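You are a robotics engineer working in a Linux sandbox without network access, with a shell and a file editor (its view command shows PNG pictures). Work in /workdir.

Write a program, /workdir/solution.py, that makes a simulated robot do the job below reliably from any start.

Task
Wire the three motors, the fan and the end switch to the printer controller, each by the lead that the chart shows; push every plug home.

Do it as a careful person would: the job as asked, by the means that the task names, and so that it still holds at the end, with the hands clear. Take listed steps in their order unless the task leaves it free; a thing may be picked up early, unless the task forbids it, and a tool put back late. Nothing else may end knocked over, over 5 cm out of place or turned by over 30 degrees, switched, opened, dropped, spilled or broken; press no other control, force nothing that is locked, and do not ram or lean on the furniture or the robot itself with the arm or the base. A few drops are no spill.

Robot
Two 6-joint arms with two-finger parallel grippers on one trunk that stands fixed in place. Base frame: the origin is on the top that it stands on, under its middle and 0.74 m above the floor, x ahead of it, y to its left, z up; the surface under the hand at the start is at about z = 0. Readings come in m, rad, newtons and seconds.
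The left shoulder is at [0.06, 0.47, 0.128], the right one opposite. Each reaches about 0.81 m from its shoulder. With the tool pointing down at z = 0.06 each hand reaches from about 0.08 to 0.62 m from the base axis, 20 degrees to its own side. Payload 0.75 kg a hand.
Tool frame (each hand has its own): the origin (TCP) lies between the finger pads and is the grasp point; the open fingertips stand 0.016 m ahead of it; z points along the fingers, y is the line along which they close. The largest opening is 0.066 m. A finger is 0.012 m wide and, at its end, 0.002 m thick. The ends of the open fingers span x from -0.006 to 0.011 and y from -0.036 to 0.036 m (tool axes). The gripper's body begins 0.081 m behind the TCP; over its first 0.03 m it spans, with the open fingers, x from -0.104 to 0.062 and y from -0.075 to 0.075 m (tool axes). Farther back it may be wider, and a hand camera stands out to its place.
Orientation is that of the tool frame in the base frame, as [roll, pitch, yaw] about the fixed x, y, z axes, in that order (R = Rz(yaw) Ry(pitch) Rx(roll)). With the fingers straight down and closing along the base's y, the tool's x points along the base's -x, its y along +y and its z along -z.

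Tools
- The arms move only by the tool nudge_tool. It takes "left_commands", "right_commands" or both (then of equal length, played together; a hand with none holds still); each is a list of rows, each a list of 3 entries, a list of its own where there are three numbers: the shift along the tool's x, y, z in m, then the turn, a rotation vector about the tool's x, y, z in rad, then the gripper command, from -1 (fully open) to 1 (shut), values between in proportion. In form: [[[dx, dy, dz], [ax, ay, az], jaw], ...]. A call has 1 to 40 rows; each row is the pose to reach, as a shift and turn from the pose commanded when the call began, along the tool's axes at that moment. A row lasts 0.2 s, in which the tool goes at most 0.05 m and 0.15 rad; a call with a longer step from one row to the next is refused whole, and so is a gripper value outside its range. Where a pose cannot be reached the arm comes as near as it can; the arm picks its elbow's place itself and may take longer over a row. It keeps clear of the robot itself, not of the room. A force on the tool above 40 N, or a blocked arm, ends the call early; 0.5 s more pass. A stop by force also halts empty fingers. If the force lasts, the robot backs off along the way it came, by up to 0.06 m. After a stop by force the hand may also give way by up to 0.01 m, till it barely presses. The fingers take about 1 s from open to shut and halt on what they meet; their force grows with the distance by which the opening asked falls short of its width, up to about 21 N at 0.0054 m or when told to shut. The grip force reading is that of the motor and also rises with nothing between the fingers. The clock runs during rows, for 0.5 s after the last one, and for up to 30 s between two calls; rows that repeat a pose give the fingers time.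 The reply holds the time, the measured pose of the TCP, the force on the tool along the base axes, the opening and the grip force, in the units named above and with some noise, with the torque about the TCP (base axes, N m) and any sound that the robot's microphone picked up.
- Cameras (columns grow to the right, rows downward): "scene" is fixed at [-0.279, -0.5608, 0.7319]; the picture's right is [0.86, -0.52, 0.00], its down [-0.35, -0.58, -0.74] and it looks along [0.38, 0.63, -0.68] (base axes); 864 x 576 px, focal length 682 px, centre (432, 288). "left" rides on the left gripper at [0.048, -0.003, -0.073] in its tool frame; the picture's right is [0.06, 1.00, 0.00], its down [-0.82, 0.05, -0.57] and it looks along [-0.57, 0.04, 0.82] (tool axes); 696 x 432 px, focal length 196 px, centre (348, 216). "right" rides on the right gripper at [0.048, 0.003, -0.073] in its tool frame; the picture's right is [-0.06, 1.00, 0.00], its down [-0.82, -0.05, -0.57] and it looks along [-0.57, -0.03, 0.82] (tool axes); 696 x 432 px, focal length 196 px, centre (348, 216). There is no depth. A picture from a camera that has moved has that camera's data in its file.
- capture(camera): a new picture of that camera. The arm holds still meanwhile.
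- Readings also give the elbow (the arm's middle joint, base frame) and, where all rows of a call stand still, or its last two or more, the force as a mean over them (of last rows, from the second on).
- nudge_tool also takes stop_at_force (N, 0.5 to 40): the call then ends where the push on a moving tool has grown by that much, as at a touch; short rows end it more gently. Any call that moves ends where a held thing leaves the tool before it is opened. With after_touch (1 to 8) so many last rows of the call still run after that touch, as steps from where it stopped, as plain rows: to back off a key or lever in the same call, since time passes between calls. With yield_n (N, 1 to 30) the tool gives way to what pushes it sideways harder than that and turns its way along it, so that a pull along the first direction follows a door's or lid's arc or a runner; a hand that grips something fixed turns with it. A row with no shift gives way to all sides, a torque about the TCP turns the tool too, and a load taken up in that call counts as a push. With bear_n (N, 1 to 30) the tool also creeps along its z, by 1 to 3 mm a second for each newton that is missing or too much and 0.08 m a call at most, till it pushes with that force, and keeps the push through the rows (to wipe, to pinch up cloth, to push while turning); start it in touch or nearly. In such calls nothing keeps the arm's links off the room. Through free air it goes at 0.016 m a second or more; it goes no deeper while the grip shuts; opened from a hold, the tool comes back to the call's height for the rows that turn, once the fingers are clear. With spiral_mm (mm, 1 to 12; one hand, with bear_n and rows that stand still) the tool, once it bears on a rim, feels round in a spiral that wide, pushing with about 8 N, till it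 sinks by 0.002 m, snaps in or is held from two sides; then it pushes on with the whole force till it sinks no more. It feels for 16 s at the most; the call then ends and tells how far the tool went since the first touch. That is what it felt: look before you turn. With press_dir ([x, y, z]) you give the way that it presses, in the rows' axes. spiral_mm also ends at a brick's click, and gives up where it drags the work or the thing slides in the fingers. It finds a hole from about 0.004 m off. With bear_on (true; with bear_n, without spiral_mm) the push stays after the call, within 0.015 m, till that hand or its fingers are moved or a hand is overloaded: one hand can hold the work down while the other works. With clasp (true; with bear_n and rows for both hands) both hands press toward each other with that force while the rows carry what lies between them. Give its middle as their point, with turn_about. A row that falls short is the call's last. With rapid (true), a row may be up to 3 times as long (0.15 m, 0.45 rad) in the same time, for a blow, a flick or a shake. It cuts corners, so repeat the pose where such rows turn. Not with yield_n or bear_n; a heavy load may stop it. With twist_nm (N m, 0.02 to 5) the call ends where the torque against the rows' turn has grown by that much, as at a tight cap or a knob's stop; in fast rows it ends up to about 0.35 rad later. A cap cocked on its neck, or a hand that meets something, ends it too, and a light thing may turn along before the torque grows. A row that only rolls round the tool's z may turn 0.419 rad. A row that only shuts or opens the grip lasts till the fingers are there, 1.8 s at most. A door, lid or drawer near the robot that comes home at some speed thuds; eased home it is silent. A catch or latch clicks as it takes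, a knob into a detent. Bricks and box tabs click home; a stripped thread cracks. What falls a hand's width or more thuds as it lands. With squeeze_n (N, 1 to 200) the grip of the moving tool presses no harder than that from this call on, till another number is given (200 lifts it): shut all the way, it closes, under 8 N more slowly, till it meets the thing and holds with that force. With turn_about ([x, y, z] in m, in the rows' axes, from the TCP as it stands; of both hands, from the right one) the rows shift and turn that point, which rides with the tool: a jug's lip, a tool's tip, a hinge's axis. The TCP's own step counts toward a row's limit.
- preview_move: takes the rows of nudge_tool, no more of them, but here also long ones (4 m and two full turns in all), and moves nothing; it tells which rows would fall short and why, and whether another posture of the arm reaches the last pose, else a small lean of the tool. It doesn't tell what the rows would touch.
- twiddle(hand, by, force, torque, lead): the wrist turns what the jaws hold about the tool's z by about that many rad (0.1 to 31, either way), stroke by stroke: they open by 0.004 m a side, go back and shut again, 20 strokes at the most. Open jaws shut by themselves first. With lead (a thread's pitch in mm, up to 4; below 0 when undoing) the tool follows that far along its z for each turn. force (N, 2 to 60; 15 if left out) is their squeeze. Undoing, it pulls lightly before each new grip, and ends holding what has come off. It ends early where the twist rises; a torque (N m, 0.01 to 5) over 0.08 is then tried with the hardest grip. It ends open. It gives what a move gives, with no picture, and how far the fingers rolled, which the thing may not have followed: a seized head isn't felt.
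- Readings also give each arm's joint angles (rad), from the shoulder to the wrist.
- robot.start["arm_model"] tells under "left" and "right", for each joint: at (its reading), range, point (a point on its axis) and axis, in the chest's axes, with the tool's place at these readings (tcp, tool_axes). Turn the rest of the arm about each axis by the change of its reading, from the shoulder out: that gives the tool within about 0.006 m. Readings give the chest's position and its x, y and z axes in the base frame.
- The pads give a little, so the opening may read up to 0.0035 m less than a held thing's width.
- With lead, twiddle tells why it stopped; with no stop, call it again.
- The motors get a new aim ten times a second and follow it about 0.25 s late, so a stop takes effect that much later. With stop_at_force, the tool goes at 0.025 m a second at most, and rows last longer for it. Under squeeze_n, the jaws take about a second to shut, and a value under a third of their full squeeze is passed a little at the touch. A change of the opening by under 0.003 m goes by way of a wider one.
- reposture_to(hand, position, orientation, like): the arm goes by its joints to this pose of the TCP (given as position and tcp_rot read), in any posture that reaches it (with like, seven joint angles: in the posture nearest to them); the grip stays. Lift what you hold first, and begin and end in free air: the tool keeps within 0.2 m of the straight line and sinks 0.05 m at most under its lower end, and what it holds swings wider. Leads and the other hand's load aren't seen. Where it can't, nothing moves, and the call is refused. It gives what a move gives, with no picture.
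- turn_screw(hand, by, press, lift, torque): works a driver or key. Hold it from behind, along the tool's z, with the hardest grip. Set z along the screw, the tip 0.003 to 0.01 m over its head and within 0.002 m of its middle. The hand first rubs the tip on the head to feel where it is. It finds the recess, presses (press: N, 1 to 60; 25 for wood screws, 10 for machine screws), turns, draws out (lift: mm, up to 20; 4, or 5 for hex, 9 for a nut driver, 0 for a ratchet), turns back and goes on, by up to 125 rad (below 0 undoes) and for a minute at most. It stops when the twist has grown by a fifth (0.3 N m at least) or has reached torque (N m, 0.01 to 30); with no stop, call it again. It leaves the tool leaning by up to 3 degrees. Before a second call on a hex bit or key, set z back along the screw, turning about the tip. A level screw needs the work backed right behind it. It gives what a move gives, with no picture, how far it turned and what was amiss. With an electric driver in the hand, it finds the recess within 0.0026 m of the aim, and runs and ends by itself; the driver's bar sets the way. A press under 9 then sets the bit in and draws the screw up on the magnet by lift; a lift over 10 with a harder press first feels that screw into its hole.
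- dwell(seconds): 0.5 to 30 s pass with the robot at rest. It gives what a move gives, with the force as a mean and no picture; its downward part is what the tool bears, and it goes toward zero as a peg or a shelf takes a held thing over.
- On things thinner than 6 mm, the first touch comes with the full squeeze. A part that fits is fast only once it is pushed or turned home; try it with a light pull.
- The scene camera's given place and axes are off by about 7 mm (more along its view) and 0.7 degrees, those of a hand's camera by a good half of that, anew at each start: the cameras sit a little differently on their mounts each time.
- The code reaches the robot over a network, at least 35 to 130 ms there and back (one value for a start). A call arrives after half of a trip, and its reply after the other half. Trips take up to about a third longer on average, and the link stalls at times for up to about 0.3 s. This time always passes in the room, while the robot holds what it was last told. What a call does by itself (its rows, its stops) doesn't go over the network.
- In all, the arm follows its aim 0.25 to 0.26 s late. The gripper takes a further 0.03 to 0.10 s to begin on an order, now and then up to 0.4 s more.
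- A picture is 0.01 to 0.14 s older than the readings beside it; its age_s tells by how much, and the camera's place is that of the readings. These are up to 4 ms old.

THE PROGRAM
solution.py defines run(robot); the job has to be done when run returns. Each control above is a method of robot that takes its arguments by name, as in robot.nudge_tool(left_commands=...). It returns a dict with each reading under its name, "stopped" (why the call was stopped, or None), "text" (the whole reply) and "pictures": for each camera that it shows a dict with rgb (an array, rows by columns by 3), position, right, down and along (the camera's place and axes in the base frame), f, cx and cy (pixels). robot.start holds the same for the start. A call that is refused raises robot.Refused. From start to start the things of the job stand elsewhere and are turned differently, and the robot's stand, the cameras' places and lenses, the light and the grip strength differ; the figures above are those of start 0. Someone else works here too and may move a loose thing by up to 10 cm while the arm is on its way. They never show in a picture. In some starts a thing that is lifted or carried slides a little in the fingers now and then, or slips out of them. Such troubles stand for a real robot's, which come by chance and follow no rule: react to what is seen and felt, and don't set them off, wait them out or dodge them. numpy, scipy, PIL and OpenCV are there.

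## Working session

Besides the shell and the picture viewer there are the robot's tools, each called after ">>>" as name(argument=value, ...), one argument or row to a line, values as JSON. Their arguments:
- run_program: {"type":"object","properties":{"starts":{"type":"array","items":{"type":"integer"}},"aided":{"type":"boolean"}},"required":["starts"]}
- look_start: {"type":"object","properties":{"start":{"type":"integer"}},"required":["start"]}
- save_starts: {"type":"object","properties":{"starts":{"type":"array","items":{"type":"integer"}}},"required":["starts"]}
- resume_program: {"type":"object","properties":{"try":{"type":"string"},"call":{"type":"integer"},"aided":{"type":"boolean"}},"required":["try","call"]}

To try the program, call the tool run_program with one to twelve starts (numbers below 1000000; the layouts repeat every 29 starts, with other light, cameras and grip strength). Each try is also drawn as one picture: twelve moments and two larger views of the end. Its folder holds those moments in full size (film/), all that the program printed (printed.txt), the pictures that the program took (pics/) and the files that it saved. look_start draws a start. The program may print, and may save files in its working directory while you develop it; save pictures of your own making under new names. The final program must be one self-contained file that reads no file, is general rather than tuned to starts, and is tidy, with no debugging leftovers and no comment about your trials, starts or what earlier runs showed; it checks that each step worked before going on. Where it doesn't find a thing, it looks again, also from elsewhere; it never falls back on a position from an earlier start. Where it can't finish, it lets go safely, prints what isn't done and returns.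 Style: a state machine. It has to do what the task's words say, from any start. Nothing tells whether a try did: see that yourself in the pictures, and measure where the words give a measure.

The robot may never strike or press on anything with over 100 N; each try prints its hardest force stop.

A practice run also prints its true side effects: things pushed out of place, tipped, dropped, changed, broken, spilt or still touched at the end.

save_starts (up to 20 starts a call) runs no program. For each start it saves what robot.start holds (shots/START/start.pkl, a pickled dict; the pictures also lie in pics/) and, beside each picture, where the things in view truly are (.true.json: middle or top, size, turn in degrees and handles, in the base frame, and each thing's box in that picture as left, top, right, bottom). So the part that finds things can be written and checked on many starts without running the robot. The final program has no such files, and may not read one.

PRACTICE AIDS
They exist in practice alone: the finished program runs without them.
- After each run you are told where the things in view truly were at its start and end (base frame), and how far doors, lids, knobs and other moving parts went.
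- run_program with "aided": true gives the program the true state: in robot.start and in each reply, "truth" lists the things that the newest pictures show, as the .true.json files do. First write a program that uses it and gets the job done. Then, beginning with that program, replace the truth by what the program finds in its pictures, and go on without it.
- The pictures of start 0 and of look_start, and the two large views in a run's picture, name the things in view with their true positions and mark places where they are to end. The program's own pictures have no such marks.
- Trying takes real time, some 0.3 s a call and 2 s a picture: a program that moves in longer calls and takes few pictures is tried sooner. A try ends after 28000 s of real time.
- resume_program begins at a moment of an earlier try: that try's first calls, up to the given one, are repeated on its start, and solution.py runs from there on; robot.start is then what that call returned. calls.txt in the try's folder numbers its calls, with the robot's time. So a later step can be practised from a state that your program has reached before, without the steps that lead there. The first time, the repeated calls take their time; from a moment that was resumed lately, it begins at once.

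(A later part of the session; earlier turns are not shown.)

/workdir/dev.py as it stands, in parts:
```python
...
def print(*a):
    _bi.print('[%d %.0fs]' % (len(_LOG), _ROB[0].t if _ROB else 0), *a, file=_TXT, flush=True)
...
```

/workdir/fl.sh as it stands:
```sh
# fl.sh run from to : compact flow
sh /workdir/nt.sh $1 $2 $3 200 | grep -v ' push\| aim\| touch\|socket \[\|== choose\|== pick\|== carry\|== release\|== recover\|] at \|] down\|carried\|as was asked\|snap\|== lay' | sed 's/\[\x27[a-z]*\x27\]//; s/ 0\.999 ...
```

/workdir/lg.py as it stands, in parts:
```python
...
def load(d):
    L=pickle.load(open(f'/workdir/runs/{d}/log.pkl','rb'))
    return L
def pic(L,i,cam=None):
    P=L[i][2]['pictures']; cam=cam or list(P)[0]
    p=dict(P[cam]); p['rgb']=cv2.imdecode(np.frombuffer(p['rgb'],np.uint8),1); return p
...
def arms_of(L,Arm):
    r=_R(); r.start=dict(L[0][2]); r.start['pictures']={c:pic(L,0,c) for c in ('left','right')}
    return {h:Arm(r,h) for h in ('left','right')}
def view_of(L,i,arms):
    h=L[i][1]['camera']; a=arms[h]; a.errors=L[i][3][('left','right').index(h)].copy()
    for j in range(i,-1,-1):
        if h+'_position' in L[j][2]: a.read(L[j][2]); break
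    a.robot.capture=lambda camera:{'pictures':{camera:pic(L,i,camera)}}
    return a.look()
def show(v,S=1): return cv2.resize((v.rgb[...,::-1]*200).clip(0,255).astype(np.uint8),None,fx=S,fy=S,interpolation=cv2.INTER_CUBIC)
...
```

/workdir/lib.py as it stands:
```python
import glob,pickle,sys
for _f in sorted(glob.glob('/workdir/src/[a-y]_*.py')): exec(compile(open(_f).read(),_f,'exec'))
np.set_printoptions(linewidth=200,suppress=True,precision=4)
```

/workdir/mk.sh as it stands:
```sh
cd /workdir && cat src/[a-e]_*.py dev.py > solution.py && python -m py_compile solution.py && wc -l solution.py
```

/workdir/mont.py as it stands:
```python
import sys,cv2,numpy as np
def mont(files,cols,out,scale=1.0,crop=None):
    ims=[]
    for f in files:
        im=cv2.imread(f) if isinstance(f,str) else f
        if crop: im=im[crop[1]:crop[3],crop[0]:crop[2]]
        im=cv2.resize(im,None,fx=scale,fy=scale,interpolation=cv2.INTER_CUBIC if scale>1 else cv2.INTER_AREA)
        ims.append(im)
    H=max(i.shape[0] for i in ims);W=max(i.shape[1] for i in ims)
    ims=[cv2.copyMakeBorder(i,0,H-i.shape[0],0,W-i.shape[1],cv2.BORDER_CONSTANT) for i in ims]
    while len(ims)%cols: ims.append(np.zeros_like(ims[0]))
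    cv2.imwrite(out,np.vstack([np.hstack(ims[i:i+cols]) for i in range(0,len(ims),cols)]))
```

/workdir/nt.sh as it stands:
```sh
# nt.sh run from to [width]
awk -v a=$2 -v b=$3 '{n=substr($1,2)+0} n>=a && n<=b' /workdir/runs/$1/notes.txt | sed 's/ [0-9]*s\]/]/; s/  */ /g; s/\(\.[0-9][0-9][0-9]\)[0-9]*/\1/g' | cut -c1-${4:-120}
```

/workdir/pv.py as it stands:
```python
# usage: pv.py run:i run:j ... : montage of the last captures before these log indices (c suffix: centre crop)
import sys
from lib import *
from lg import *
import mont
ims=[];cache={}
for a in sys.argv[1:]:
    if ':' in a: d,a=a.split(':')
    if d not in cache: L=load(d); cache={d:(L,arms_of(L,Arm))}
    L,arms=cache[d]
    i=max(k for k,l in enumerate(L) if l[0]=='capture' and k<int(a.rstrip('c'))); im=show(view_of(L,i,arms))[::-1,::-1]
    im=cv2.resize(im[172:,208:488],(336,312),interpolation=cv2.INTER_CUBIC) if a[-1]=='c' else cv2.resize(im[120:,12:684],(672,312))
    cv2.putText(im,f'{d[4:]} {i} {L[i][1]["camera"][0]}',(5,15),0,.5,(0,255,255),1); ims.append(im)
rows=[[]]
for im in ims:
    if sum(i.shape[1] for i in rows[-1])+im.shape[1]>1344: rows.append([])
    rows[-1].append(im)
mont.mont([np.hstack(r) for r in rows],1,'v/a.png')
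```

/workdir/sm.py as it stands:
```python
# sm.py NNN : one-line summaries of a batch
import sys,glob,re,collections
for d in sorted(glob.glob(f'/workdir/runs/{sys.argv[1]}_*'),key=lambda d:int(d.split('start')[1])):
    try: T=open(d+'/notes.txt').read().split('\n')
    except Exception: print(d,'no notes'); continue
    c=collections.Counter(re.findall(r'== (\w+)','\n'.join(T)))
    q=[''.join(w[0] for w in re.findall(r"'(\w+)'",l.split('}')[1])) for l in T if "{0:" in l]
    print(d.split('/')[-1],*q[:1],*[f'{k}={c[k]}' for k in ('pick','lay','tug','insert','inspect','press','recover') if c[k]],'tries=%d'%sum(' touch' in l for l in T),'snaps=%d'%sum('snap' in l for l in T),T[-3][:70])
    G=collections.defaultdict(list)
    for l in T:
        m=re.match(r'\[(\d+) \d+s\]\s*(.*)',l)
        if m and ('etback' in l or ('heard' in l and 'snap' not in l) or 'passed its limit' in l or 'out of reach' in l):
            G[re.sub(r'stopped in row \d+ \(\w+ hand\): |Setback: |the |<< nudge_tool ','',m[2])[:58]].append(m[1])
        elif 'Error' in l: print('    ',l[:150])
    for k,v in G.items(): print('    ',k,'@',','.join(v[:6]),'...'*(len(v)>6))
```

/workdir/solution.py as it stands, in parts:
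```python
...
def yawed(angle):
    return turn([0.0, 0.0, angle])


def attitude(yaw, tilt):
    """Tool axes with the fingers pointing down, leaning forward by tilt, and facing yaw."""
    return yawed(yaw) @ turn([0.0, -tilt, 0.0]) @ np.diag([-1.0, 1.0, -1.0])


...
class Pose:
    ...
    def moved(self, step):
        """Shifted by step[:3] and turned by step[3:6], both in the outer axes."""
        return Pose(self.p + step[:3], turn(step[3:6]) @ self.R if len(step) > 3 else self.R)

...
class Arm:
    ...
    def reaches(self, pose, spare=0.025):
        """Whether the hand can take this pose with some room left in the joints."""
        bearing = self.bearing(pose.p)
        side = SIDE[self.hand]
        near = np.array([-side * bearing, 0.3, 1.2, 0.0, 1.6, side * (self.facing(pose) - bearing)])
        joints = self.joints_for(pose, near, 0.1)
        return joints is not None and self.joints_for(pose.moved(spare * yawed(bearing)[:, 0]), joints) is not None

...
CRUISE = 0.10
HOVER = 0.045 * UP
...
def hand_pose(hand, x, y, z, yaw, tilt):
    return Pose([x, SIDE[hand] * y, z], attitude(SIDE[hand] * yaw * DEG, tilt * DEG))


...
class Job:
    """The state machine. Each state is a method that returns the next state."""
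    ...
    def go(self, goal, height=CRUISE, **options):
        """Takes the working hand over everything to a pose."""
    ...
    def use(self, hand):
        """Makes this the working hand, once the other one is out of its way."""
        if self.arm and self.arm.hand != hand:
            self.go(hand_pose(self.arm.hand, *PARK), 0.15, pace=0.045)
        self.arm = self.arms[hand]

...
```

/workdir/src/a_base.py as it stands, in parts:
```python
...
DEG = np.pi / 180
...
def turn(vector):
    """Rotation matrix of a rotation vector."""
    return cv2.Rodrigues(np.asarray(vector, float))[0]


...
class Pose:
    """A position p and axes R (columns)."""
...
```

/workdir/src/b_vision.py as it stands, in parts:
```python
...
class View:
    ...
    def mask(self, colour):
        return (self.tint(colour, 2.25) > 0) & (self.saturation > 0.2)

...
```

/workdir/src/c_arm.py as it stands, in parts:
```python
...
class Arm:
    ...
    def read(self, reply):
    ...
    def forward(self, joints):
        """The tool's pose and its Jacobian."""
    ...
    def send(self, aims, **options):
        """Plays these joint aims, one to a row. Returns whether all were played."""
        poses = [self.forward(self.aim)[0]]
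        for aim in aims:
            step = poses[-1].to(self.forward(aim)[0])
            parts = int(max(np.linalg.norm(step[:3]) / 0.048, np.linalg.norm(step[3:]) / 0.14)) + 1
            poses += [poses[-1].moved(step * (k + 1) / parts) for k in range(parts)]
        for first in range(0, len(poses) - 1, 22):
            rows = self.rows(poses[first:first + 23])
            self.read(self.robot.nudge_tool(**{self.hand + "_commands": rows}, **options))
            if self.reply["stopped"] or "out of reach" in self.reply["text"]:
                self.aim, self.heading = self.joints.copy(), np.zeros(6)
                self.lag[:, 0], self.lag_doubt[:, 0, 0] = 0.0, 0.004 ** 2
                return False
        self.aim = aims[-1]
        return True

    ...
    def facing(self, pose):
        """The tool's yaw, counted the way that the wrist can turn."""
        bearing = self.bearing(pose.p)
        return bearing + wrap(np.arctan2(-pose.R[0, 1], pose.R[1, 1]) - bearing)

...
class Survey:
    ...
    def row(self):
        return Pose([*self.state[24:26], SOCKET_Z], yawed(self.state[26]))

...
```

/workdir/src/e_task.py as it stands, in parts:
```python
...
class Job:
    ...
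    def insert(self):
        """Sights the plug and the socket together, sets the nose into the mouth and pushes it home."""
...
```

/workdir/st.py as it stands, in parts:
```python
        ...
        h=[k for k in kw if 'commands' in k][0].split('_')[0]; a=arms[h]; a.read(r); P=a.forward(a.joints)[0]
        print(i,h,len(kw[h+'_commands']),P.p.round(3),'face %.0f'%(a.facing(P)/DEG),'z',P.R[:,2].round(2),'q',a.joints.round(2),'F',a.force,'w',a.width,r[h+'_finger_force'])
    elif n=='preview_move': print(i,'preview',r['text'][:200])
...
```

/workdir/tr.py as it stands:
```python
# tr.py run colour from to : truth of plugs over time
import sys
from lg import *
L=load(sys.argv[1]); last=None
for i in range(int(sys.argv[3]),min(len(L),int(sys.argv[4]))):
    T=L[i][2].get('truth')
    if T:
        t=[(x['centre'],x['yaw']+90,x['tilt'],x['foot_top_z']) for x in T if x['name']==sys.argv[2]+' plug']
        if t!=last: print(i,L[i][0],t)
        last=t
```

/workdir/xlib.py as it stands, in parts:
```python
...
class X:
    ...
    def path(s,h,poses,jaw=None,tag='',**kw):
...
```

```bash
cd /workdir; python sm.py 013; grep -h "{0:" runs/013_*/notes.txt | cut -d'}' -f2- | sed 's/array//g' | cut -c1-230; grep -n "plugs green" runs/013_start2/notes.txt | head -1;  grep -n "plugs green" runs/013_start4/notes.txt | head -1
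```

```text
013_start1 rypgbrygbp pick=14 lay=4 insert=10 inspect=10 tries=10 snaps=10 [592 707s] All five leads are plugged in.
013_start2 rpygbrygbp pick=8 tug=18 insert=8 inspect=10 recover=18 tries=8 snaps=8 [1103 1247s] Not plugged in: Z port, Z motor
     green lead can't be taken anywhere @ 321,359,397,445,483,521 ...
013_start3 rypgbrygbp pick=19 lay=10 tug=2 insert=10 inspect=10 press=1 tries=10 snaps=10 [736 916s] All five leads are plugged in.
013_start4 yrpgbrygbp pick=20 lay=11 tug=9 insert=9 inspect=10 press=2 recover=5 tries=9 snaps=9 [838 1059s] Not plugged in: Z port
     fingers didn't close on cable @ 464,478,492,512 
     fingers didn't close on plug alone @ 675 
 ['red', 'yellow', 'purple', 'green', 'blue'] {'red': ([-0.184, -0.038]), 'yellow': ([-0.288, -0.198]), 'green': ([0.166, 0.27 ]), 'blue': ([0.298, 0.41 ]), 'purple': ([0.058, 0.18 ])}
 ['red', 'purple', 'yellow', 'green', 'blue'] {'red': ([-0.182, -0.07 ]), 'yellow': ([-0.296, -0.21 ]), 'green': ([0.066, 0.154]), 'blue': ([0.212, 0.304]), 'purple': ([-0.192, -0.074])}
 ['red', 'yellow', 'purple', 'green', 'blue'] {'red': ([-0.188, -0.078]), 'yellow': ([-0.254, -0.158]), 'green': ([0.094, 0.188]), 'blue': ([0.233, 0.333]), 'purple': ([-0.094,  0.028])}
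 ['yellow', 'red', 'purple', 'green', 'blue'] {'red': ([-0.222, -0.106]), 'yellow': ([-0.658,  0.496]), 'green': ([0.098, 0.21 ]), 'blue': ([0.402, 0.552]), 'purple': ([0.012, 0.094])}
160:[309 388s] plugs green [<green 0.104 -0.048 z6.1 yaw-61 s0.60>, <green 0.081 -0.049 z6.0 yaw-45 s0.51>] [None, None]
190:[366 438s] plugs green [<green 0.152 0.222 z6.0 yaw29 s0.75>, <green 0.169 0.156 z5.8 yaw31 s0.57 COV>] [(0.0, False), None]
```

```bash
cd /workdir; sh fl.sh 013_start2 290 360 150; echo; sh fl.sh 013_start4 360 700 140; python pv.py 013_start2:309 321 013_start4:366 420
```

```text
[290] seated fit [-0.037 -0.024 0.045] -0.376 0.977
[309] plugs green [<green 0.104 -0.048 z6.1 yaw-61 s0.60>, <green 0.081 -0.049 z6.0 yaw-45 s0.51>] [None, None]
[309] == tug  7 right
[321] Setback: the green lead can't be taken anywhere
[347] plugs green [<green 0.104 -0.048 z6.1 yaw-61 s0.60>, <green 0.081 -0.049 z5.8 yaw-44 s0.50>] [None, None]
[347] == tug  7 right
[359] Setback: the green lead can't be taken anywhere

[363] seated fit [0.192 0.351 0.039] 0.273 0.966
[366] plugs green [<green 0.152 0.222 z6.0 yaw29 s0.75>, <green 0.169 0.156 z5.8 yaw31 s0.57 COV>] [(0.0, False), None]
[369] near <green 0.152 0.221 z6.5 yaw30 s0.81> (0.0, False)
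[374] width 0.015 [0.6 1.2 2.7]
[375] held [ 1.481 -0.634 12.668] [-0.446 1.008 31.488] -0.297
[378] lay at [ 0.174 -0.022 0.006] 0.0 
[397] plugs green [<green 0.225 0.137 z6.0 yaw35 s0.58>, <green 0.167 -0.011 z6.3 yaw-58 s0.80>] [None, (0.0, False)]
[400] near <green 0.168 -0.011 z7.4 yaw-58 s0.76> (0.0, False)
[405] width 0.015 [0.7 6. 7.5]
[406] held [ 1.194 -0.802 10.468] [ 5.129 7.339 -58.019] 0.962 -0.302
[408] tip [ 3.695 0.733 -4.299] 28.567
[411] == insert  7 right
[414] held [ 1.075 -0.823 10.507] [ 0.273 0.193 -0.135] -0.303
[414] tip [ 3.601 0.739 -4.3 ] 28.904
[430] seated fit [-0.673 0.112 -0.085] -0.125 0.965
[435] plugs green [<green 0.263 0.096 z8.2 yaw28 s0.80 EDGE>] [(0.0, False)]
[438] near <green 0.262 0.097 z8.8 yaw29 s0.79 EDGE> (0.0, False)
[443] width 0.011 [-1.4 3.4 3.8]
[446] lay at [0.222 0.048 0.006] 0.0 AWRY
[457] plugs green [<green 0.234 0.031 z8.1 yaw-11 s0.82 EDGE>] [None]
[457] == tug  3 left
[464] width 0.0 [ 0. -0.4 2.4]
[464] Setback: the fingers didn't close on the cable
[471] plugs green [<green 0.234 0.027 z8.0 yaw-14 s0.82 EDGE>] [None]
[471] == tug  3 left
[478] width 0.000 [1.7 3.4 5.9]
[478] Setback: the fingers didn't close on the cable
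[485] plugs green [<green 0.246 0.023 z8.0 yaw-17 s0.78 EDGE>] [None]
[485] == tug  3 left
[492] width 0.0 [ 1.7 -3.5 6. ]
[492] Setback: the fingers didn't close on the cable
[499] plugs green [<green 0.246 0.023 z8.1 yaw-18 s0.80 EDGE>] [None]
[499] == tug  3 left
[502] plugs green [<green 0.246 0.023 z8.2 yaw-18 s0.76 EDGE>] [None]
[502] == tug  3 left
[505] plugs green [<green 0.246 0.022 z7.5 yaw-19 s0.72 EDGE>] [None]
[505] == tug  3 left
[512] width 0.0 [-0.2 -1.5 6.2]
[512] Setback: the fingers didn't close on the cable
[519] plugs blue [<blue 0.317 0.449 z6.2 yaw-35 s0.77>, <blue 0.271 0.384 z6.0 yaw-36 s0.89>] [(0.0, False), (0.0, False)]
[522] near <blue 0.271 0.384 z6.4 yaw-36 s0.82> (0.0, False)
[527] width 0.015 [-3.6 0.1 4.2]
[528] held [ 2.297 -0.838 13.865] [ 0.255 0.897 -35.449] 0.974 -0.332
[530] tip [ 2.918 0.793 -1.183] 20.810
[533] == insert  4 left
[536] held [ 2.411 -0.749 13.782] [ 0.139 0.165 -0.383] 0.997 -0.330
[536] tip [ 3.055 0.716 -1.202] 21.139
[553] seated fit [-0.266 0.464 0.036] -0.810 0.956
[556] plugs blue [<blue 0.236 0.261 z8.5 yaw35 s0.85 EDGE>] [(0.0, False)]
[559] near <blue 0.237 0.262 z6.5 yaw34 s0.81> (0.0, False)
[564] width 0.015 [0.1 1.4 2. ]
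[565] held [ 1.749 -0.64 13.358] [-0.276 1.21 34.494] -0.307
[567] tip [ 2.595 0.639 -1.818] 21.428
[570] == insert  1 left
[573] held [ 1.709 -0.776 13.461] [ 0.613 0.664 -0.375] -0.308
[573] tip [ 2.542 0.763 -1.71 ] 22.046
[593] seated fit [-0.709 0.11 0.028] 0.208 0.971
[596] plugs green [<green 0.242 0.021 z8.0 yaw-15 s0.82 EDGE>] [None]
[596] == tug  3 left
[599] plugs green [<green 0.243 0.021 z7.9 yaw-17 s0.85 EDGE>] [None]
[599] == tug  3 left
[606] width 0.002 [-2.8 7.4 4.7]
[609] lay at [0.166 0.031 0.006] 0.0 
[620] plugs green [<green 0.162 0.024 z6.9 yaw-19 s0.70>] [(0.0, False)]
[623] near <green 0.164 0.023 z9.6 yaw-21 s0.43> (0.0, False)
[628] width 0.018 [-0.2 2.4 2.6]
[631] lay at [ 0.174 -0.02 0.006] 0.0 AWRY
[642] plugs green [<green 0.174 -0.018 z6.5 yaw-25 s0.87>] [(0.0, False)]
[645] near <green 0.177 -0.018 z8.9 yaw-25 s0.49> (0.0, False)
[650] width 0.017 [-1.1 2.8 2.4]
[653] lay at [0.18 0.146 0.006] 65.0 AWRY
[667] plugs green [<green 0.176 0.130 z6.7 yaw72 s0.56>] [(0.0, True)]
[670] near <green 0.178 0.129 z8.5 yaw77 s0.57> (0.0, True)
[675] width 0.019 [-0.9 5. 1.5]
[675] Setback: the fingers didn't close on the plug alone
[690] plugs green [<green 0.177 0.128 z5.8 yaw64 s0.56>] [(0.0, True)]
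[690] == tug  3 right
[699] width 0.002 [0. 5.3 2.8]
```

View /workdir/v/a.png

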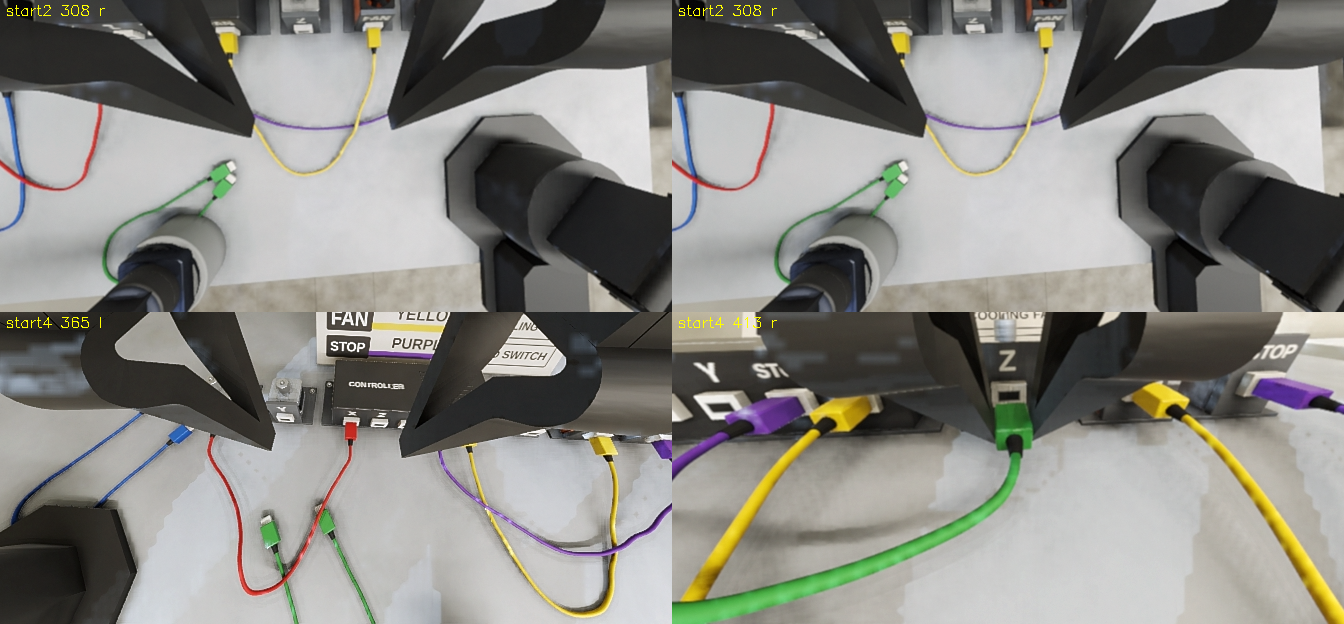

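```bash
cd /workdir; python pv.py 013_start4:397 435 457 620 642 667 623c 645c 670c 461c; python tr.py 013_start4 green 360 838 | cut -c1-200 | tail -32
```

```text
674 nudge_tool [([0.276, -0.125, 0.03], -2.0, 90, [0.024, 0.036]), ([0.172, 0.127, 0.012], 71.0, 79, [-0.001, 0.025])]
675 nudge_tool [([0.276, -0.125, 0.03], -2.0, 90, [0.024, 0.036]), ([0.173, 0.127, 0.012], 71.0, 79, [-0.001, 0.025])]
676 nudge_tool [([0.276, -0.125, 0.03], -2.0, 90, [0.024, 0.036]), ([0.174, 0.124, 0.012], 68.0, 79, [-0.001, 0.025])]
678 nudge_tool [([0.276, -0.125, 0.03], -2.0, 90, [0.024, 0.036]), ([0.174, 0.125, 0.012], 67.0, 78, [-0.002, 0.026])]
698 nudge_tool [([0.276, -0.125, 0.03], -2.0, 90, [0.024, 0.036]), ([0.172, 0.122, 0.011], 70.0, 79, [-0.001, 0.024])]
700 nudge_tool [([0.276, -0.125, 0.03], -2.0, 90, [0.024, 0.036]), ([0.176, 0.1, 0.017], 66.0, 54, [-0.003, 0.037])]
701 preview_move [([0.276, -0.125, 0.03], -1.0, 90, [0.024, 0.036]), ([0.176, 0.1, 0.017], 66.0, 54, [-0.003, 0.037])]
702 preview_move [([0.276, -0.125, 0.03], -1.0, 90, [0.024, 0.036]), ([0.176, 0.1, 0.017], 66.0, 53, [-0.003, 0.037])]
710 nudge_tool [([0.276, -0.125, 0.03], -1.0, 90, [0.024, 0.036]), ([0.174, 0.071, 0.057], -27.0, 69, [0.041, 0.072])]
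711 nudge_tool [([0.276, -0.125, 0.03], -1.0, 90, [0.024, 0.036]), ([0.125, 0.026, 0.014], 230.0, 62, [-0.003, 0.031])]
712 nudge_tool [([0.276, -0.125, 0.03], -1.0, 90, [0.024, 0.036]), ([0.131, 0.012, 0.008], -54.0, 90, [0.0, 0.016])]
713 nudge_tool [([0.276, -0.125, 0.03], -2.0, 90, [0.024, 0.036]), ([0.131, 0.012, 0.009], -39.0, 90, [0.0, 0.018])]
715 nudge_tool [([0.276, -0.125, 0.03], -2.0, 90, [0.024, 0.036]), ([0.135, 0.007, 0.01], -37.0, 90, [0.0, 0.019])]
717 nudge_tool [([0.276, -0.125, 0.03], -2.0, 90, [0.024, 0.036]), ([0.115, 0.022, 0.01], -52.0, 90, [0.0, 0.019])]
732 nudge_tool [([0.276, -0.125, 0.03], -2.0, 90, [0.024, 0.036]), ([0.118, 0.024, 0.01], 88.0, 90, [0.002, 0.018])]
734 nudge_tool [([0.276, -0.125, 0.03], -2.0, 90, [0.024, 0.036]), ([0.109, 0.034, 0.06], 36.0, 91, [0.052, 0.068])]
736 preview_move [([0.276, -0.125, 0.03], -2.0, 90, [0.024, 0.036]), ([0.109, 0.034, 0.06], 35.0, 91, [0.052, 0.068])]
737 nudge_tool [([0.276, -0.125, 0.03], -2.0, 90, [0.024, 0.036]), ([0.199, 0.148, 0.093], 125.0, 91, [0.084, 0.101])]
738 nudge_tool [([0.276, -0.125, 0.03], -2.0, 90, [0.024, 0.036]), ([0.198, 0.151, 0.061], 101.0, 90, [0.052, 0.069])]
739 nudge_tool [([0.276, -0.125, 0.03], -2.0, 90, [0.024, 0.036]), ([0.197, 0.149, 0.021], 155.0, 91, [0.013, 0.029])]
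740 nudge_tool [([0.276, -0.125, 0.03], -2.0, 90, [0.024, 0.036]), ([0.196, 0.149, 0.014], 175.0, 91, [0.006, 0.022])]
741 nudge_tool [([0.276, -0.125, 0.03], -2.0, 90, [0.024, 0.036]), ([0.196, 0.149, 0.014], 177.0, 91, [0.006, 0.023])]
742 nudge_tool [([0.276, -0.125, 0.03], -2.0, 90, [0.024, 0.036]), ([0.184, 0.129, 0.012], 64.0, 80, [-0.001, 0.026])]
753 nudge_tool [([0.276, -0.125, 0.03], -2.0, 90, [0.024, 0.036]), ([0.184, 0.129, 0.012], 63.0, 80, [-0.001, 0.026])]
754 nudge_tool [([0.276, -0.125, 0.03], -2.0, 90, [0.024, 0.036]), ([0.181, 0.126, 0.012], 68.0, 81, [-0.001, 0.025])]
755 nudge_tool [([0.276, -0.125, 0.03], -2.0, 90, [0.024, 0.036]), ([0.184, 0.125, 0.014], 30.0, 84, [0.004, 0.025])]
757 nudge_tool [([0.276, -0.125, 0.03], -2.0, 90, [0.024, 0.036]), ([0.183, 0.112, 0.064], 31.0, 85, [0.053, 0.074])]
759 preview_move [([0.276, -0.125, 0.03], -2.0, 90, [0.024, 0.036]), ([0.183, 0.112, 0.064], 31.0, 85, [0.054, 0.074])]
760 nudge_tool [([0.276, -0.125, 0.03], -2.0, 90, [0.024, 0.036]), ([0.22, 0.168, 0.065], 4.0, 84, [0.055, 0.075])]
761 nudge_tool [([0.276, -0.125, 0.03], -2.0, 90, [0.024, 0.036]), ([0.219, 0.172, 0.025], 7.0, 84, [0.015, 0.035])]
762 nudge_tool [([0.276, -0.125, 0.03], -2.0, 90, [0.024, 0.036]), ([0.219, 0.169, 0.017], 7.0, 85, [0.007, 0.027])]
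764 nudge_tool [([0.276, -0.125, 0.03], -2.0, 90, [0.024, 0.036]), ([0.188, 0.134, 0.012], 58.0, 76, [-0.002, 0.027])]
```

View /workdir/v/a.png

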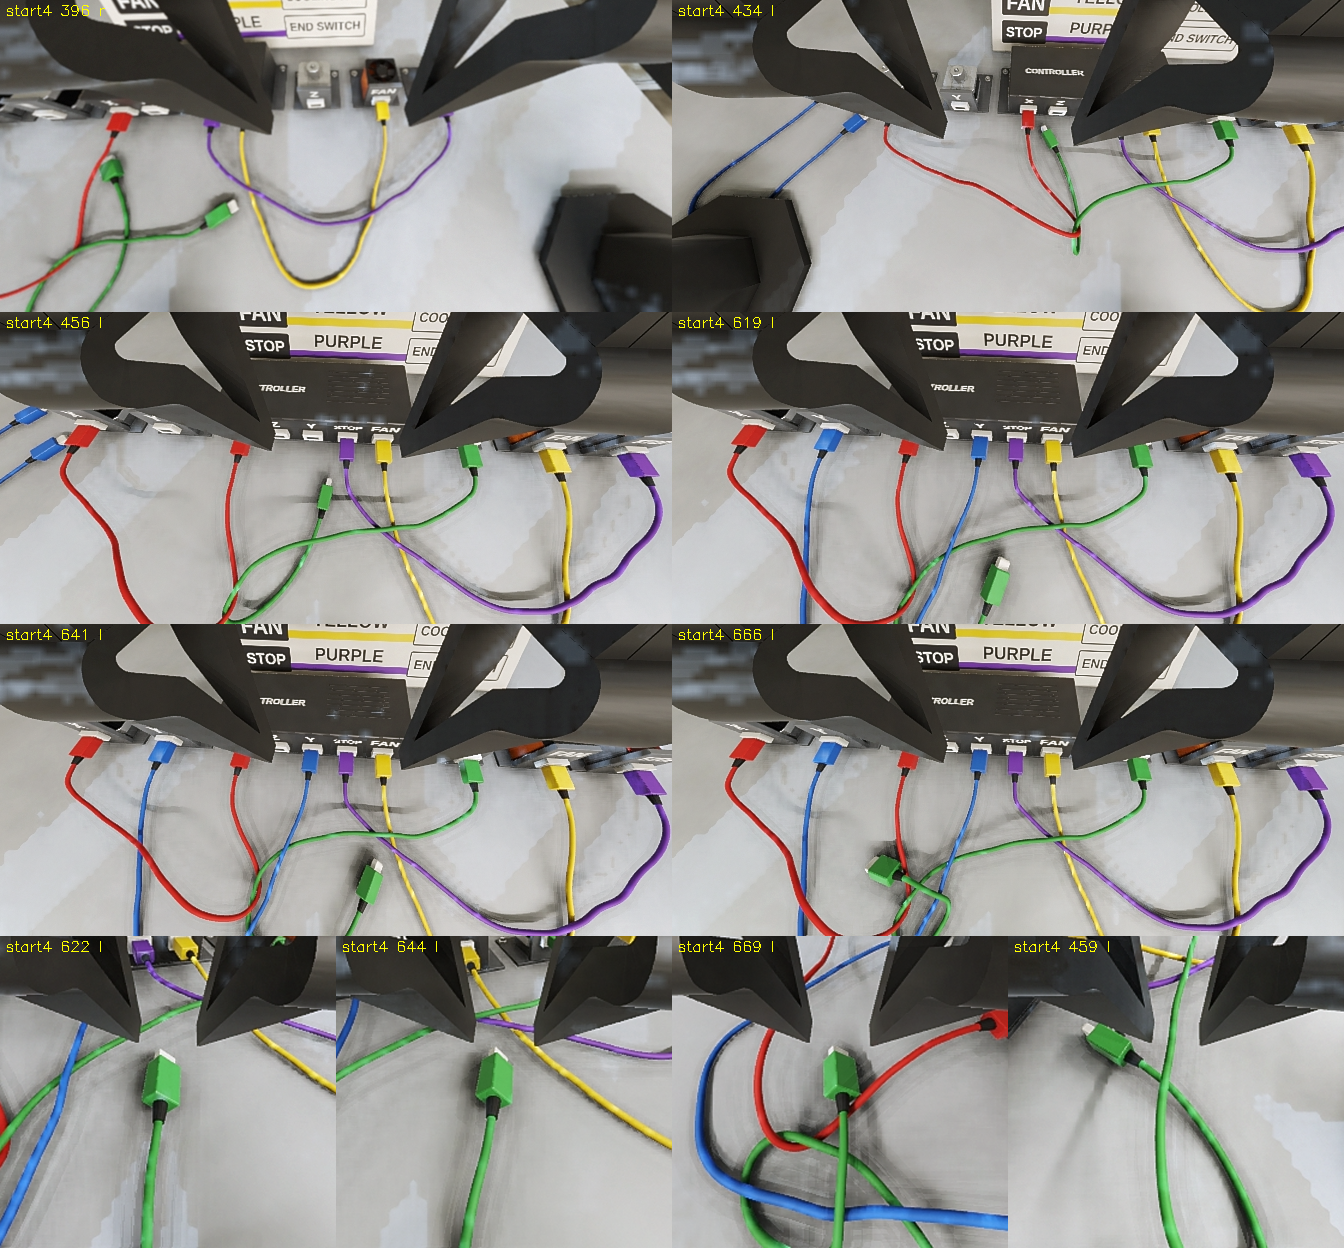

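```bash
cd /workdir; python tr.py 013_start2 green 0 320 | cut -c1-200 | head -20; sh fl.sh 013_start2 50 300 130 | grep -v "tip\|held\|width"; python pv.py 013_start2:52 95 125 160
```

```text
0 start [([0.124, 0.142, 0.006], -11.0, 90, [0.0, 0.012]), ([0.109, 0.064, 0.006], -11.0, 90, [0.0, 0.012])]
71 nudge_tool [([0.124, 0.142, 0.006], -11.0, 90, [0.0, 0.012]), ([0.109, 0.064, 0.006], -12.0, 90, [0.0, 0.012])]
73 nudge_tool [([0.124, 0.142, 0.006], -11.0, 90, [0.0, 0.012]), ([0.11, 0.065, 0.006], -14.0, 90, [0.0, 0.012])]
74 nudge_tool [([0.124, 0.142, 0.006], -11.0, 90, [0.0, 0.012]), ([0.111, 0.065, 0.006], -14.0, 90, [0.0, 0.012])]
76 nudge_tool [([0.124, 0.142, 0.006], -11.0, 90, [0.0, 0.012]), ([0.111, 0.065, 0.006], -13.0, 90, [0.0, 0.012])]
83 nudge_tool [([0.124, 0.142, 0.006], -11.0, 90, [0.0, 0.012]), ([0.111, 0.065, 0.006], -14.0, 90, [0.0, 0.012])]
107 nudge_tool [([0.124, 0.142, 0.006], -11.0, 90, [0.0, 0.012]), ([0.114, 0.072, 0.006], -7.0, 90, [0.0, 0.012])]
158 nudge_tool [([0.107, -0.051, 0.006], -62.0, 90, [0.0, 0.012]), ([0.085, -0.052, 0.006], -44.0, 90, [0.0, 0.012])]
269 nudge_tool [([0.107, -0.05, 0.006], -62.0, 90, [0.0, 0.012]), ([0.085, -0.052, 0.006], -43.0, 90, [0.0, 0.012])]
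[53] plugs red [<red 0.137 -0.100 z5.9 yaw-30 s0.84>, <red 0.097 -0.170 z6.0 yaw-31 s0.82>] [(0.0, False), (0.0, False)]
[59] near <red 0.138 -0.101 z6.6 yaw-30 s0.73> (0.0, False)
[70] == insert  0 left
[90] seated fit [-0.364 0.35 0.081] 0.585 0.964
[95] plugs red [<red 0.142 -0.054 z6.0 yaw-64 s0.73>] [(0.003, False)]
[100] near <red 0.143 -0.056 z6.3 yaw-67 s0.77> (0.003, False)
[111] == insert  2 left
[130] seated fit [0.29 0.297 0.052] 0.102 0.973
[144] plugs purple [<purple 0.199 -0.002 z7.0 yaw-65 s0.86>, <purple 0.111 -0.031 z5.9 yaw-72 s0.70>] [(0.0, False), (0.0, False)]
[148] near <purple 0.113 -0.034 z5.8 yaw-72 s0.71> (0.0, False)
[160] == insert  9 right
[183] seated fit [ 1.031 -0.167 0.026] -0.059 0.985
[186] plugs purple [<purple 0.206 -0.048 z6.6 yaw67 s0.82>] [(0.0, False)]
[189] near <purple 0.207 -0.047 z5.8 yaw66 s0.77> (0.0, False)
[200] == insert  5 right
[216] seated fit [-0.059 -0.121 0.056] 0.117 0.958
[219] plugs yellow [<yellow 0.131 -0.213 z6.0 yaw3 s0.86>, <yellow 0.131 -0.293 z6.0 yaw2 s0.83>] [(0.0, False), (0.0, False)]
[222] near <yellow 0.130 -0.213 z7.1 yaw1 s0.80> (0.0, False)
[233] == insert  6 right
[256] seated fit [-0.145 -0.07 0.044] -0.780 0.965
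[259] plugs yellow [<yellow 0.136 -0.296 z6.3 yaw-59 s0.88>] [(0.0, False)]
[262] near <yellow 0.136 -0.295 z6.3 yaw-59 s0.84> (0.0, False)
[273] == insert  8 right
[290] seated fit [-0.037 -0.024 0.045] -0.376 0.977
```

View /workdir/v/a.png

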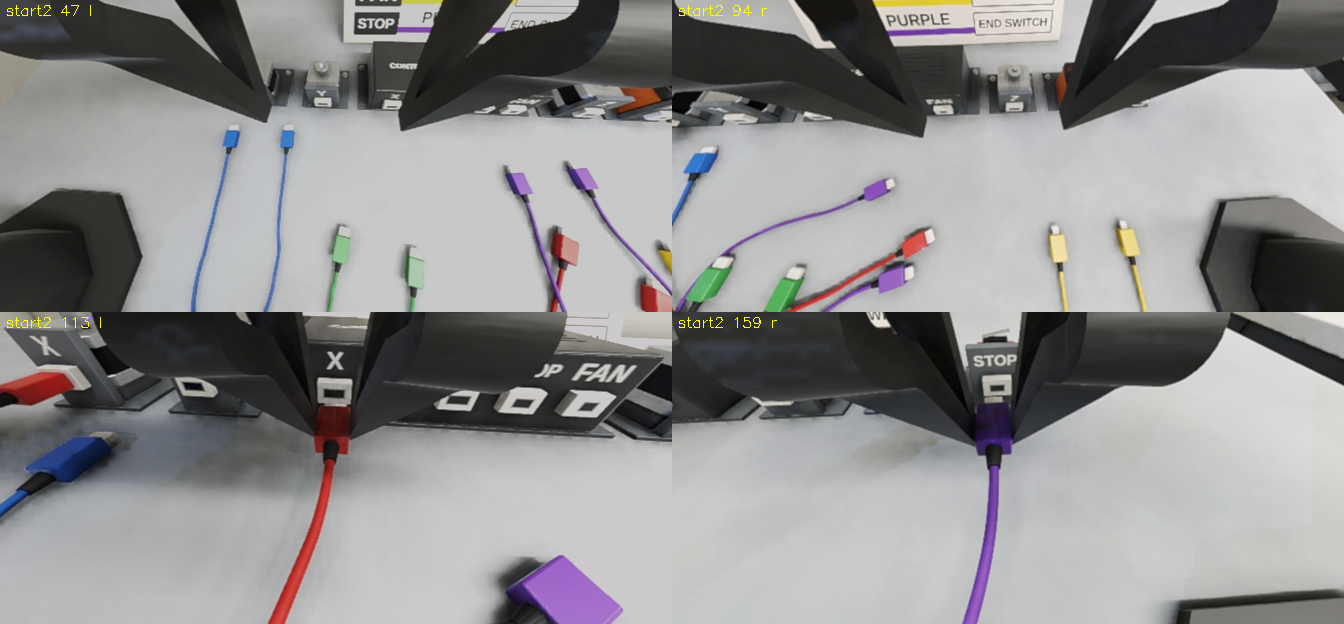

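```bash
cd /workdir; python - <<'E'
from lib import *
from lg import *
L=load('013_start2'); arms=arms_of(L,Arm)
for i in range(300,322):
    n,kw,r,_=L[i]
    if n=='nudge_tool':
        for a in arms.values(): a.read(r)
    if n=='preview_move':
        h=list(kw)[0].split('_')[0]; a=arms[h]; row=kw[h+'_commands'][-1]
        P=a.forward(a.joints)[0]@Pose(row[0],turn(row[1]))
        print(i,h,len(kw[h+'_commands']),P.p.round(3),'face %.0f'%(a.facing(P)/DEG),r['text'][:260].replace('\n',' | '))
E
python - <<'E'
import sys; sys.path.insert(0,'/workdir')
from lg import *
L=load('013_start2'); cv2.imwrite('/workdir/v/a.png',pic(L,0,'scene')['rgb'][...,::-1] if False else pic(L,0,'scene')['rgb'][...,::-1])
E
```

```text
301 left 12 [0.323 0.326 0.235] face -0 every row is in reach
303 right 12 [ 0.217 -0.15   0.203] face -2 every row is in reach
306 right 8 [ 0.199 -0.204  0.203] face -2 every row is in reach
309 right 15 [ 0.062 -0.023  0.015] face -45 right hand would fall short: row 14, 15 (row 14: the arm would meet the robot's body; short by 0.022 m and 0.0 rad; no clear posture reaches the last pose from here)
310 right 28 [ 0.059 -0.02   0.015] face 135 right hand would fall short: row 26, 27, 28 (row 26: the arm would meet the robot's body; short by 0.007 m and 0.0 rad; no clear posture reaches the last pose from here)
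311 right 17 [ 0.061 -0.022  0.015] face -43 right hand would fall short: row 16, 17 (row 16: the arm would meet the robot's body; short by 0.022 m and 0.0 rad; no clear posture reaches the last pose from here)
312 right 28 [ 0.058 -0.019  0.015] face 137 right hand would fall short: row 26, 27, 28 (row 26: the arm would meet the robot's body; short by 0.02 m and 0.0 rad; no clear posture reaches the last pose from here)
313 right 17 [ 0.061 -0.022  0.015] face -43 right hand would fall short: row 16, 17 (row 16: the arm would meet the robot's body; short by 0.022 m and 0.0 rad; no clear posture reaches the last pose from here)
314 right 28 [ 0.058 -0.019  0.015] face 137 right hand would fall short: row 26, 27, 28 (row 26: the arm would meet the robot's body; short by 0.02 m and 0.0 rad; no clear posture reaches the last pose from here)
315 right 17 [ 0.06  -0.021  0.015] face -46 right hand would fall short: row 16, 17 (row 16: the arm would meet the robot's body; short by 0.022 m and 0.0 rad; no clear posture reaches the last pose from here)
316 right 28 [ 0.057 -0.018  0.015] face 134 right hand would fall short: row 26, 27, 28 (row 26: the arm would meet the robot's body; short by 0.004 m and 0.0 rad; no clear posture reaches the last pose from here)
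317 right 15 [ 0.063 -0.024  0.015] face -44 right hand would fall short: row 14, 15 (row 14: the arm would meet the robot's body; short by 0.022 m and 0.0 rad; no clear posture reaches the last pose from here)
318 right 28 [ 0.06  -0.022  0.015] face 136 right hand would fall short: row 26, 27, 28 (row 26: the arm would meet the robot's body; short by 0.017 m and 0.0 rad; no clear posture reaches the last pose from here)
319 right 19 [ 0.092 -0.01   0.015] face -66 right hand would fall short: row 18, 19 (row 18: the arm would meet the robot's body; short by 0.022 m and 0.0 rad; no clear posture reaches the last pose from here)
320 right 24 [ 0.09  -0.006  0.015] face 114 right hand would fall short: row 23, 24 (row 23: the arm would meet the robot's body; short by 0.023 m and 0.0 rad; no clear posture reaches the last pose from here)
```

View /workdir/v/a.png

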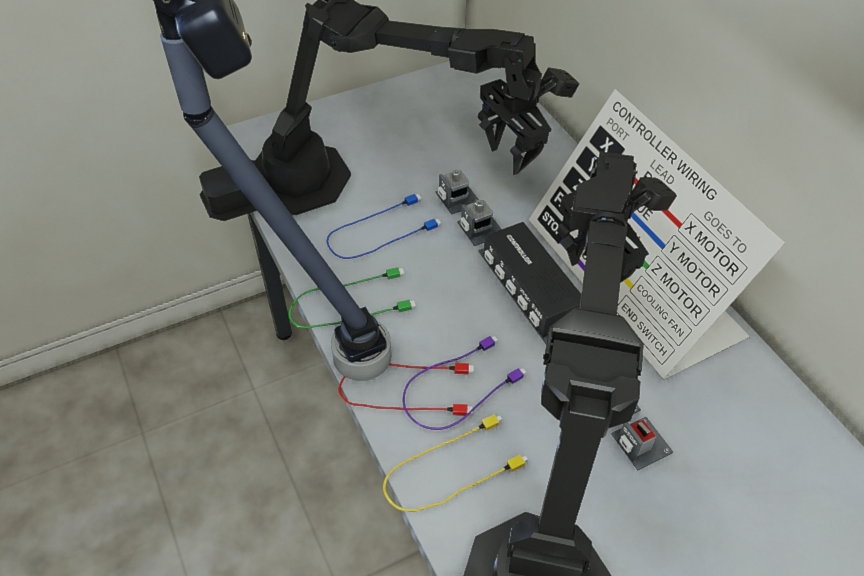

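```bash
cd /workdir; cat > exp4.py <<'E'

def run(robot):
    import pickle
    job = Job(robot); out = []
    job.use('left'); job.use('right')
    arm = job.arms['right']
    job.go(hand_pose('right', 0.22, 0.15, 0.12, 0, 0))
    for ang in (0, -45, -90, 40):
        for rel in range(-180, 180, 30):
            for tilt in (20, 0, -15, -30):
                d = yawed(ang * DEG)[:, 0]
                P = [Pose(d * r + [0, 0, 0.018], attitude((ang + rel) * DEG, tilt * DEG)) for r in np.arange(0.18, 0.049, -0.005)]
                P = [p for p in P if arm.reaches(p, 0.0)]
                if not P: continue
                way = arm.way(P[0].moved(HOVER), CRUISE)
                way = way[::max(1, len(way) // 6)] + way[-1:]
                rows = arm.rows([arm.forward(arm.aim)[0]] + way + P)
                t = robot.preview_move(right_commands=rows)['text']
                m = re.search(r'row (\d+)', t) if 'short' in t else None
                k = int(m[1]) - len(way) - 1 if m else len(P)
                out.append((ang, rel, tilt, np.linalg.norm(P[max(k - 1, 0)].p[:2]) if k > 0 else 9, t[:200]))
    pickle.dump(out, open('post.pkl', 'wb'))
E
cat src/[a-e]_*.py exp4.py > solution.py
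```

```text
(no output)
```

>>> run_program(
  starts=[0],
)

```text
start 0: the program ran to its end; ended at 51 s after 192 calls; force stops 0; side effects: none; picture: runs/014_start0/film.png
truly, at the start (base frame, m): red lead middle [0.066, -0.079, 0.003]; red plug middle [0.176, -0.022, 0.006], turned -81.0 degrees; red plug middle [0.188, -0.101, 0.006], turned -81.0 degrees; blue lead middle [0.076, 0.287, 0.003]; blue plug middle [0.177, 0.358, 0.006], turned -73.0 degrees; blue plug middle [0.201, 0.281, 0.006], turned -74.0 degrees; green lead middle [0.081, 0.214, 0.003]; green plug middle [0.195, 0.218, 0.006], turned -110.0 degrees; green plug middle [0.194, 0.152, 0.006], turned -104.0 degrees; yellow lead middle [0.011, -0.24, 0.003]; yellow plug middle [0.135, -0.242, 0.006], turned -110.0 degrees; yellow plug middle [0.107, -0.317, 0.006], turned -110.0 degrees; purple lead middle [0.116, -0.01, 0.003]; purple plug middle [0.208, 0.069, 0.006], turned -69.0 degrees; purple plug middle [0.236, -0.006, 0.006], turned -69.0 degrees; wiring chart middle [0.508, -0.033, 0.133], turned -96.0 degrees
truly, at the end (base frame, m): red lead middle [0.066, -0.079, 0.003]; red plug middle [0.176, -0.022, 0.006], turned -81.0 degrees; red plug middle [0.188, -0.101, 0.006], turned -81.0 degrees; blue lead middle [0.076, 0.287, 0.003]; blue plug middle [0.177, 0.358, 0.006], turned -73.0 degrees; blue plug middle [0.201, 0.281, 0.006], turned -74.0 degrees; green lead middle [0.081, 0.214, 0.003]; green plug middle [0.195, 0.218, 0.006], turned -110.0 degrees; green plug middle [0.194, 0.152, 0.006], turned -104.0 degrees; yellow lead middle [0.011, -0.24, 0.003]; yellow plug middle [0.135, -0.242, 0.006], turned -110.0 degrees; yellow plug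 middle [0.107, -0.317, 0.006], turned -110.0 degrees; purple lead middle [0.116, -0.01, 0.003]; purple plug middle [0.208, 0.069, 0.006], turned -69.0 degrees; purple plug middle [0.236, -0.006, 0.006], turned -69.0 degrees; wiring chart middle [0.508, -0.033, 0.133], turned -96.0 degrees
```

```bash
cd /workdir; sh mk.sh; python - <<'E'
import pickle,numpy as np
o=pickle.load(open('/workdir/runs/014_start0/post.pkl','rb'))
for ang in (0,-45,-90,40):
    print('angle',ang,'   rel:',*['%5d'%r for r in range(-180,180,30)])
    for tilt in (20,0,-15,-30):
        d={r:v for a,r,t,v,_ in o if a==ang and t==tilt}
        print('   tilt %4d    '%tilt,*['%5s'%('-' if r not in d else 'x' if d[r]==9 else '%.0f'%(d[r]*1e3)) for r in range(-180,180,30)])
print(set(t.split('(')[-1][:70].split(':')[1].split(';')[0] for *_,t in o if '(' in t))
E
```

```text
1512 solution.py
angle 0    rel:  -180  -150  -120   -90   -60   -30     0    30    60    90   120   150
   tilt   20        65    65    95   170   115    95   120    90   115   105    95    70
   tilt    0       120    75   105   150   105    80    80    75   105   105   105    80
   tilt  -15       160    90   110   125   100    75    50    70    95   105   115    90
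   tilt  -30         x   115   125   100    95    75    50    70    90   100   125   120
angle -45    rel:  -180  -150  -120   -90   -60   -30     0    30    60    90   120   150
   tilt   20        70    70    95   105     x    95   120    95   115   105   100    75
   tilt    0       125   100   105   105   105    85    90    80   105   105   105    85
   tilt  -15       165    90   115   105   100    75    55    75   100   105   115    95
   tilt  -30         x   120   125   105    95    75    55    70    95   105   125   120
angle -90    rel:  -180  -150  -120   -90   -60   -30     0    30    60    90   120   150
   tilt   20        85    85   100   105   120   100     -   105   120   110   100    75
   tilt    0       135   120   110   110   110    85   155    80   110   105   110    85
   tilt  -15       165   105   115   105   105    80    60    75   100   105   120    95
   tilt  -30         x   130   125   105   100    80    55    75    95   105   125   120
angle 40    rel:  -180  -150  -120   -90   -60   -30     0    30    60    90   120   150
   tilt   20         x     x     -     x     x   110   120    95   115   100    95     x
   tilt    0         x     x     x     x     x     x     x     x     x     x     x     x
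   tilt  -15       165    90   110   100    95     x     x     x     x     x     x    90
   tilt  -30         x   115   125   100    90     x     x     -     -     x     x   160Traceback (most recent call last):
  File "<stdin>", line 8, in <module>
  File "<stdin>", line 8, in <genexpr>
IndexError: list index out of range
```

```bash
cd /workdir; cat > dbg2.py <<'E'
from lib import *
from lg import *
import mont
L=load('013_start4'); arms=arms_of(L,Arm)
ims=[]
for i in [k for k,l in enumerate(L) if l[0]=='capture' and 42<k<56]:
    v=view_of(L,i,arms); im=show(v)
    m=v.mask('yellow')&(v.brightest>0.1); im[m]=(255,0,255); ims.append(im[::-1,::-1].copy()); print(i)
mont.mont(ims[-2:],2,'v/a.png')
E
python dbg2.py
```

```text
44
49
52
```

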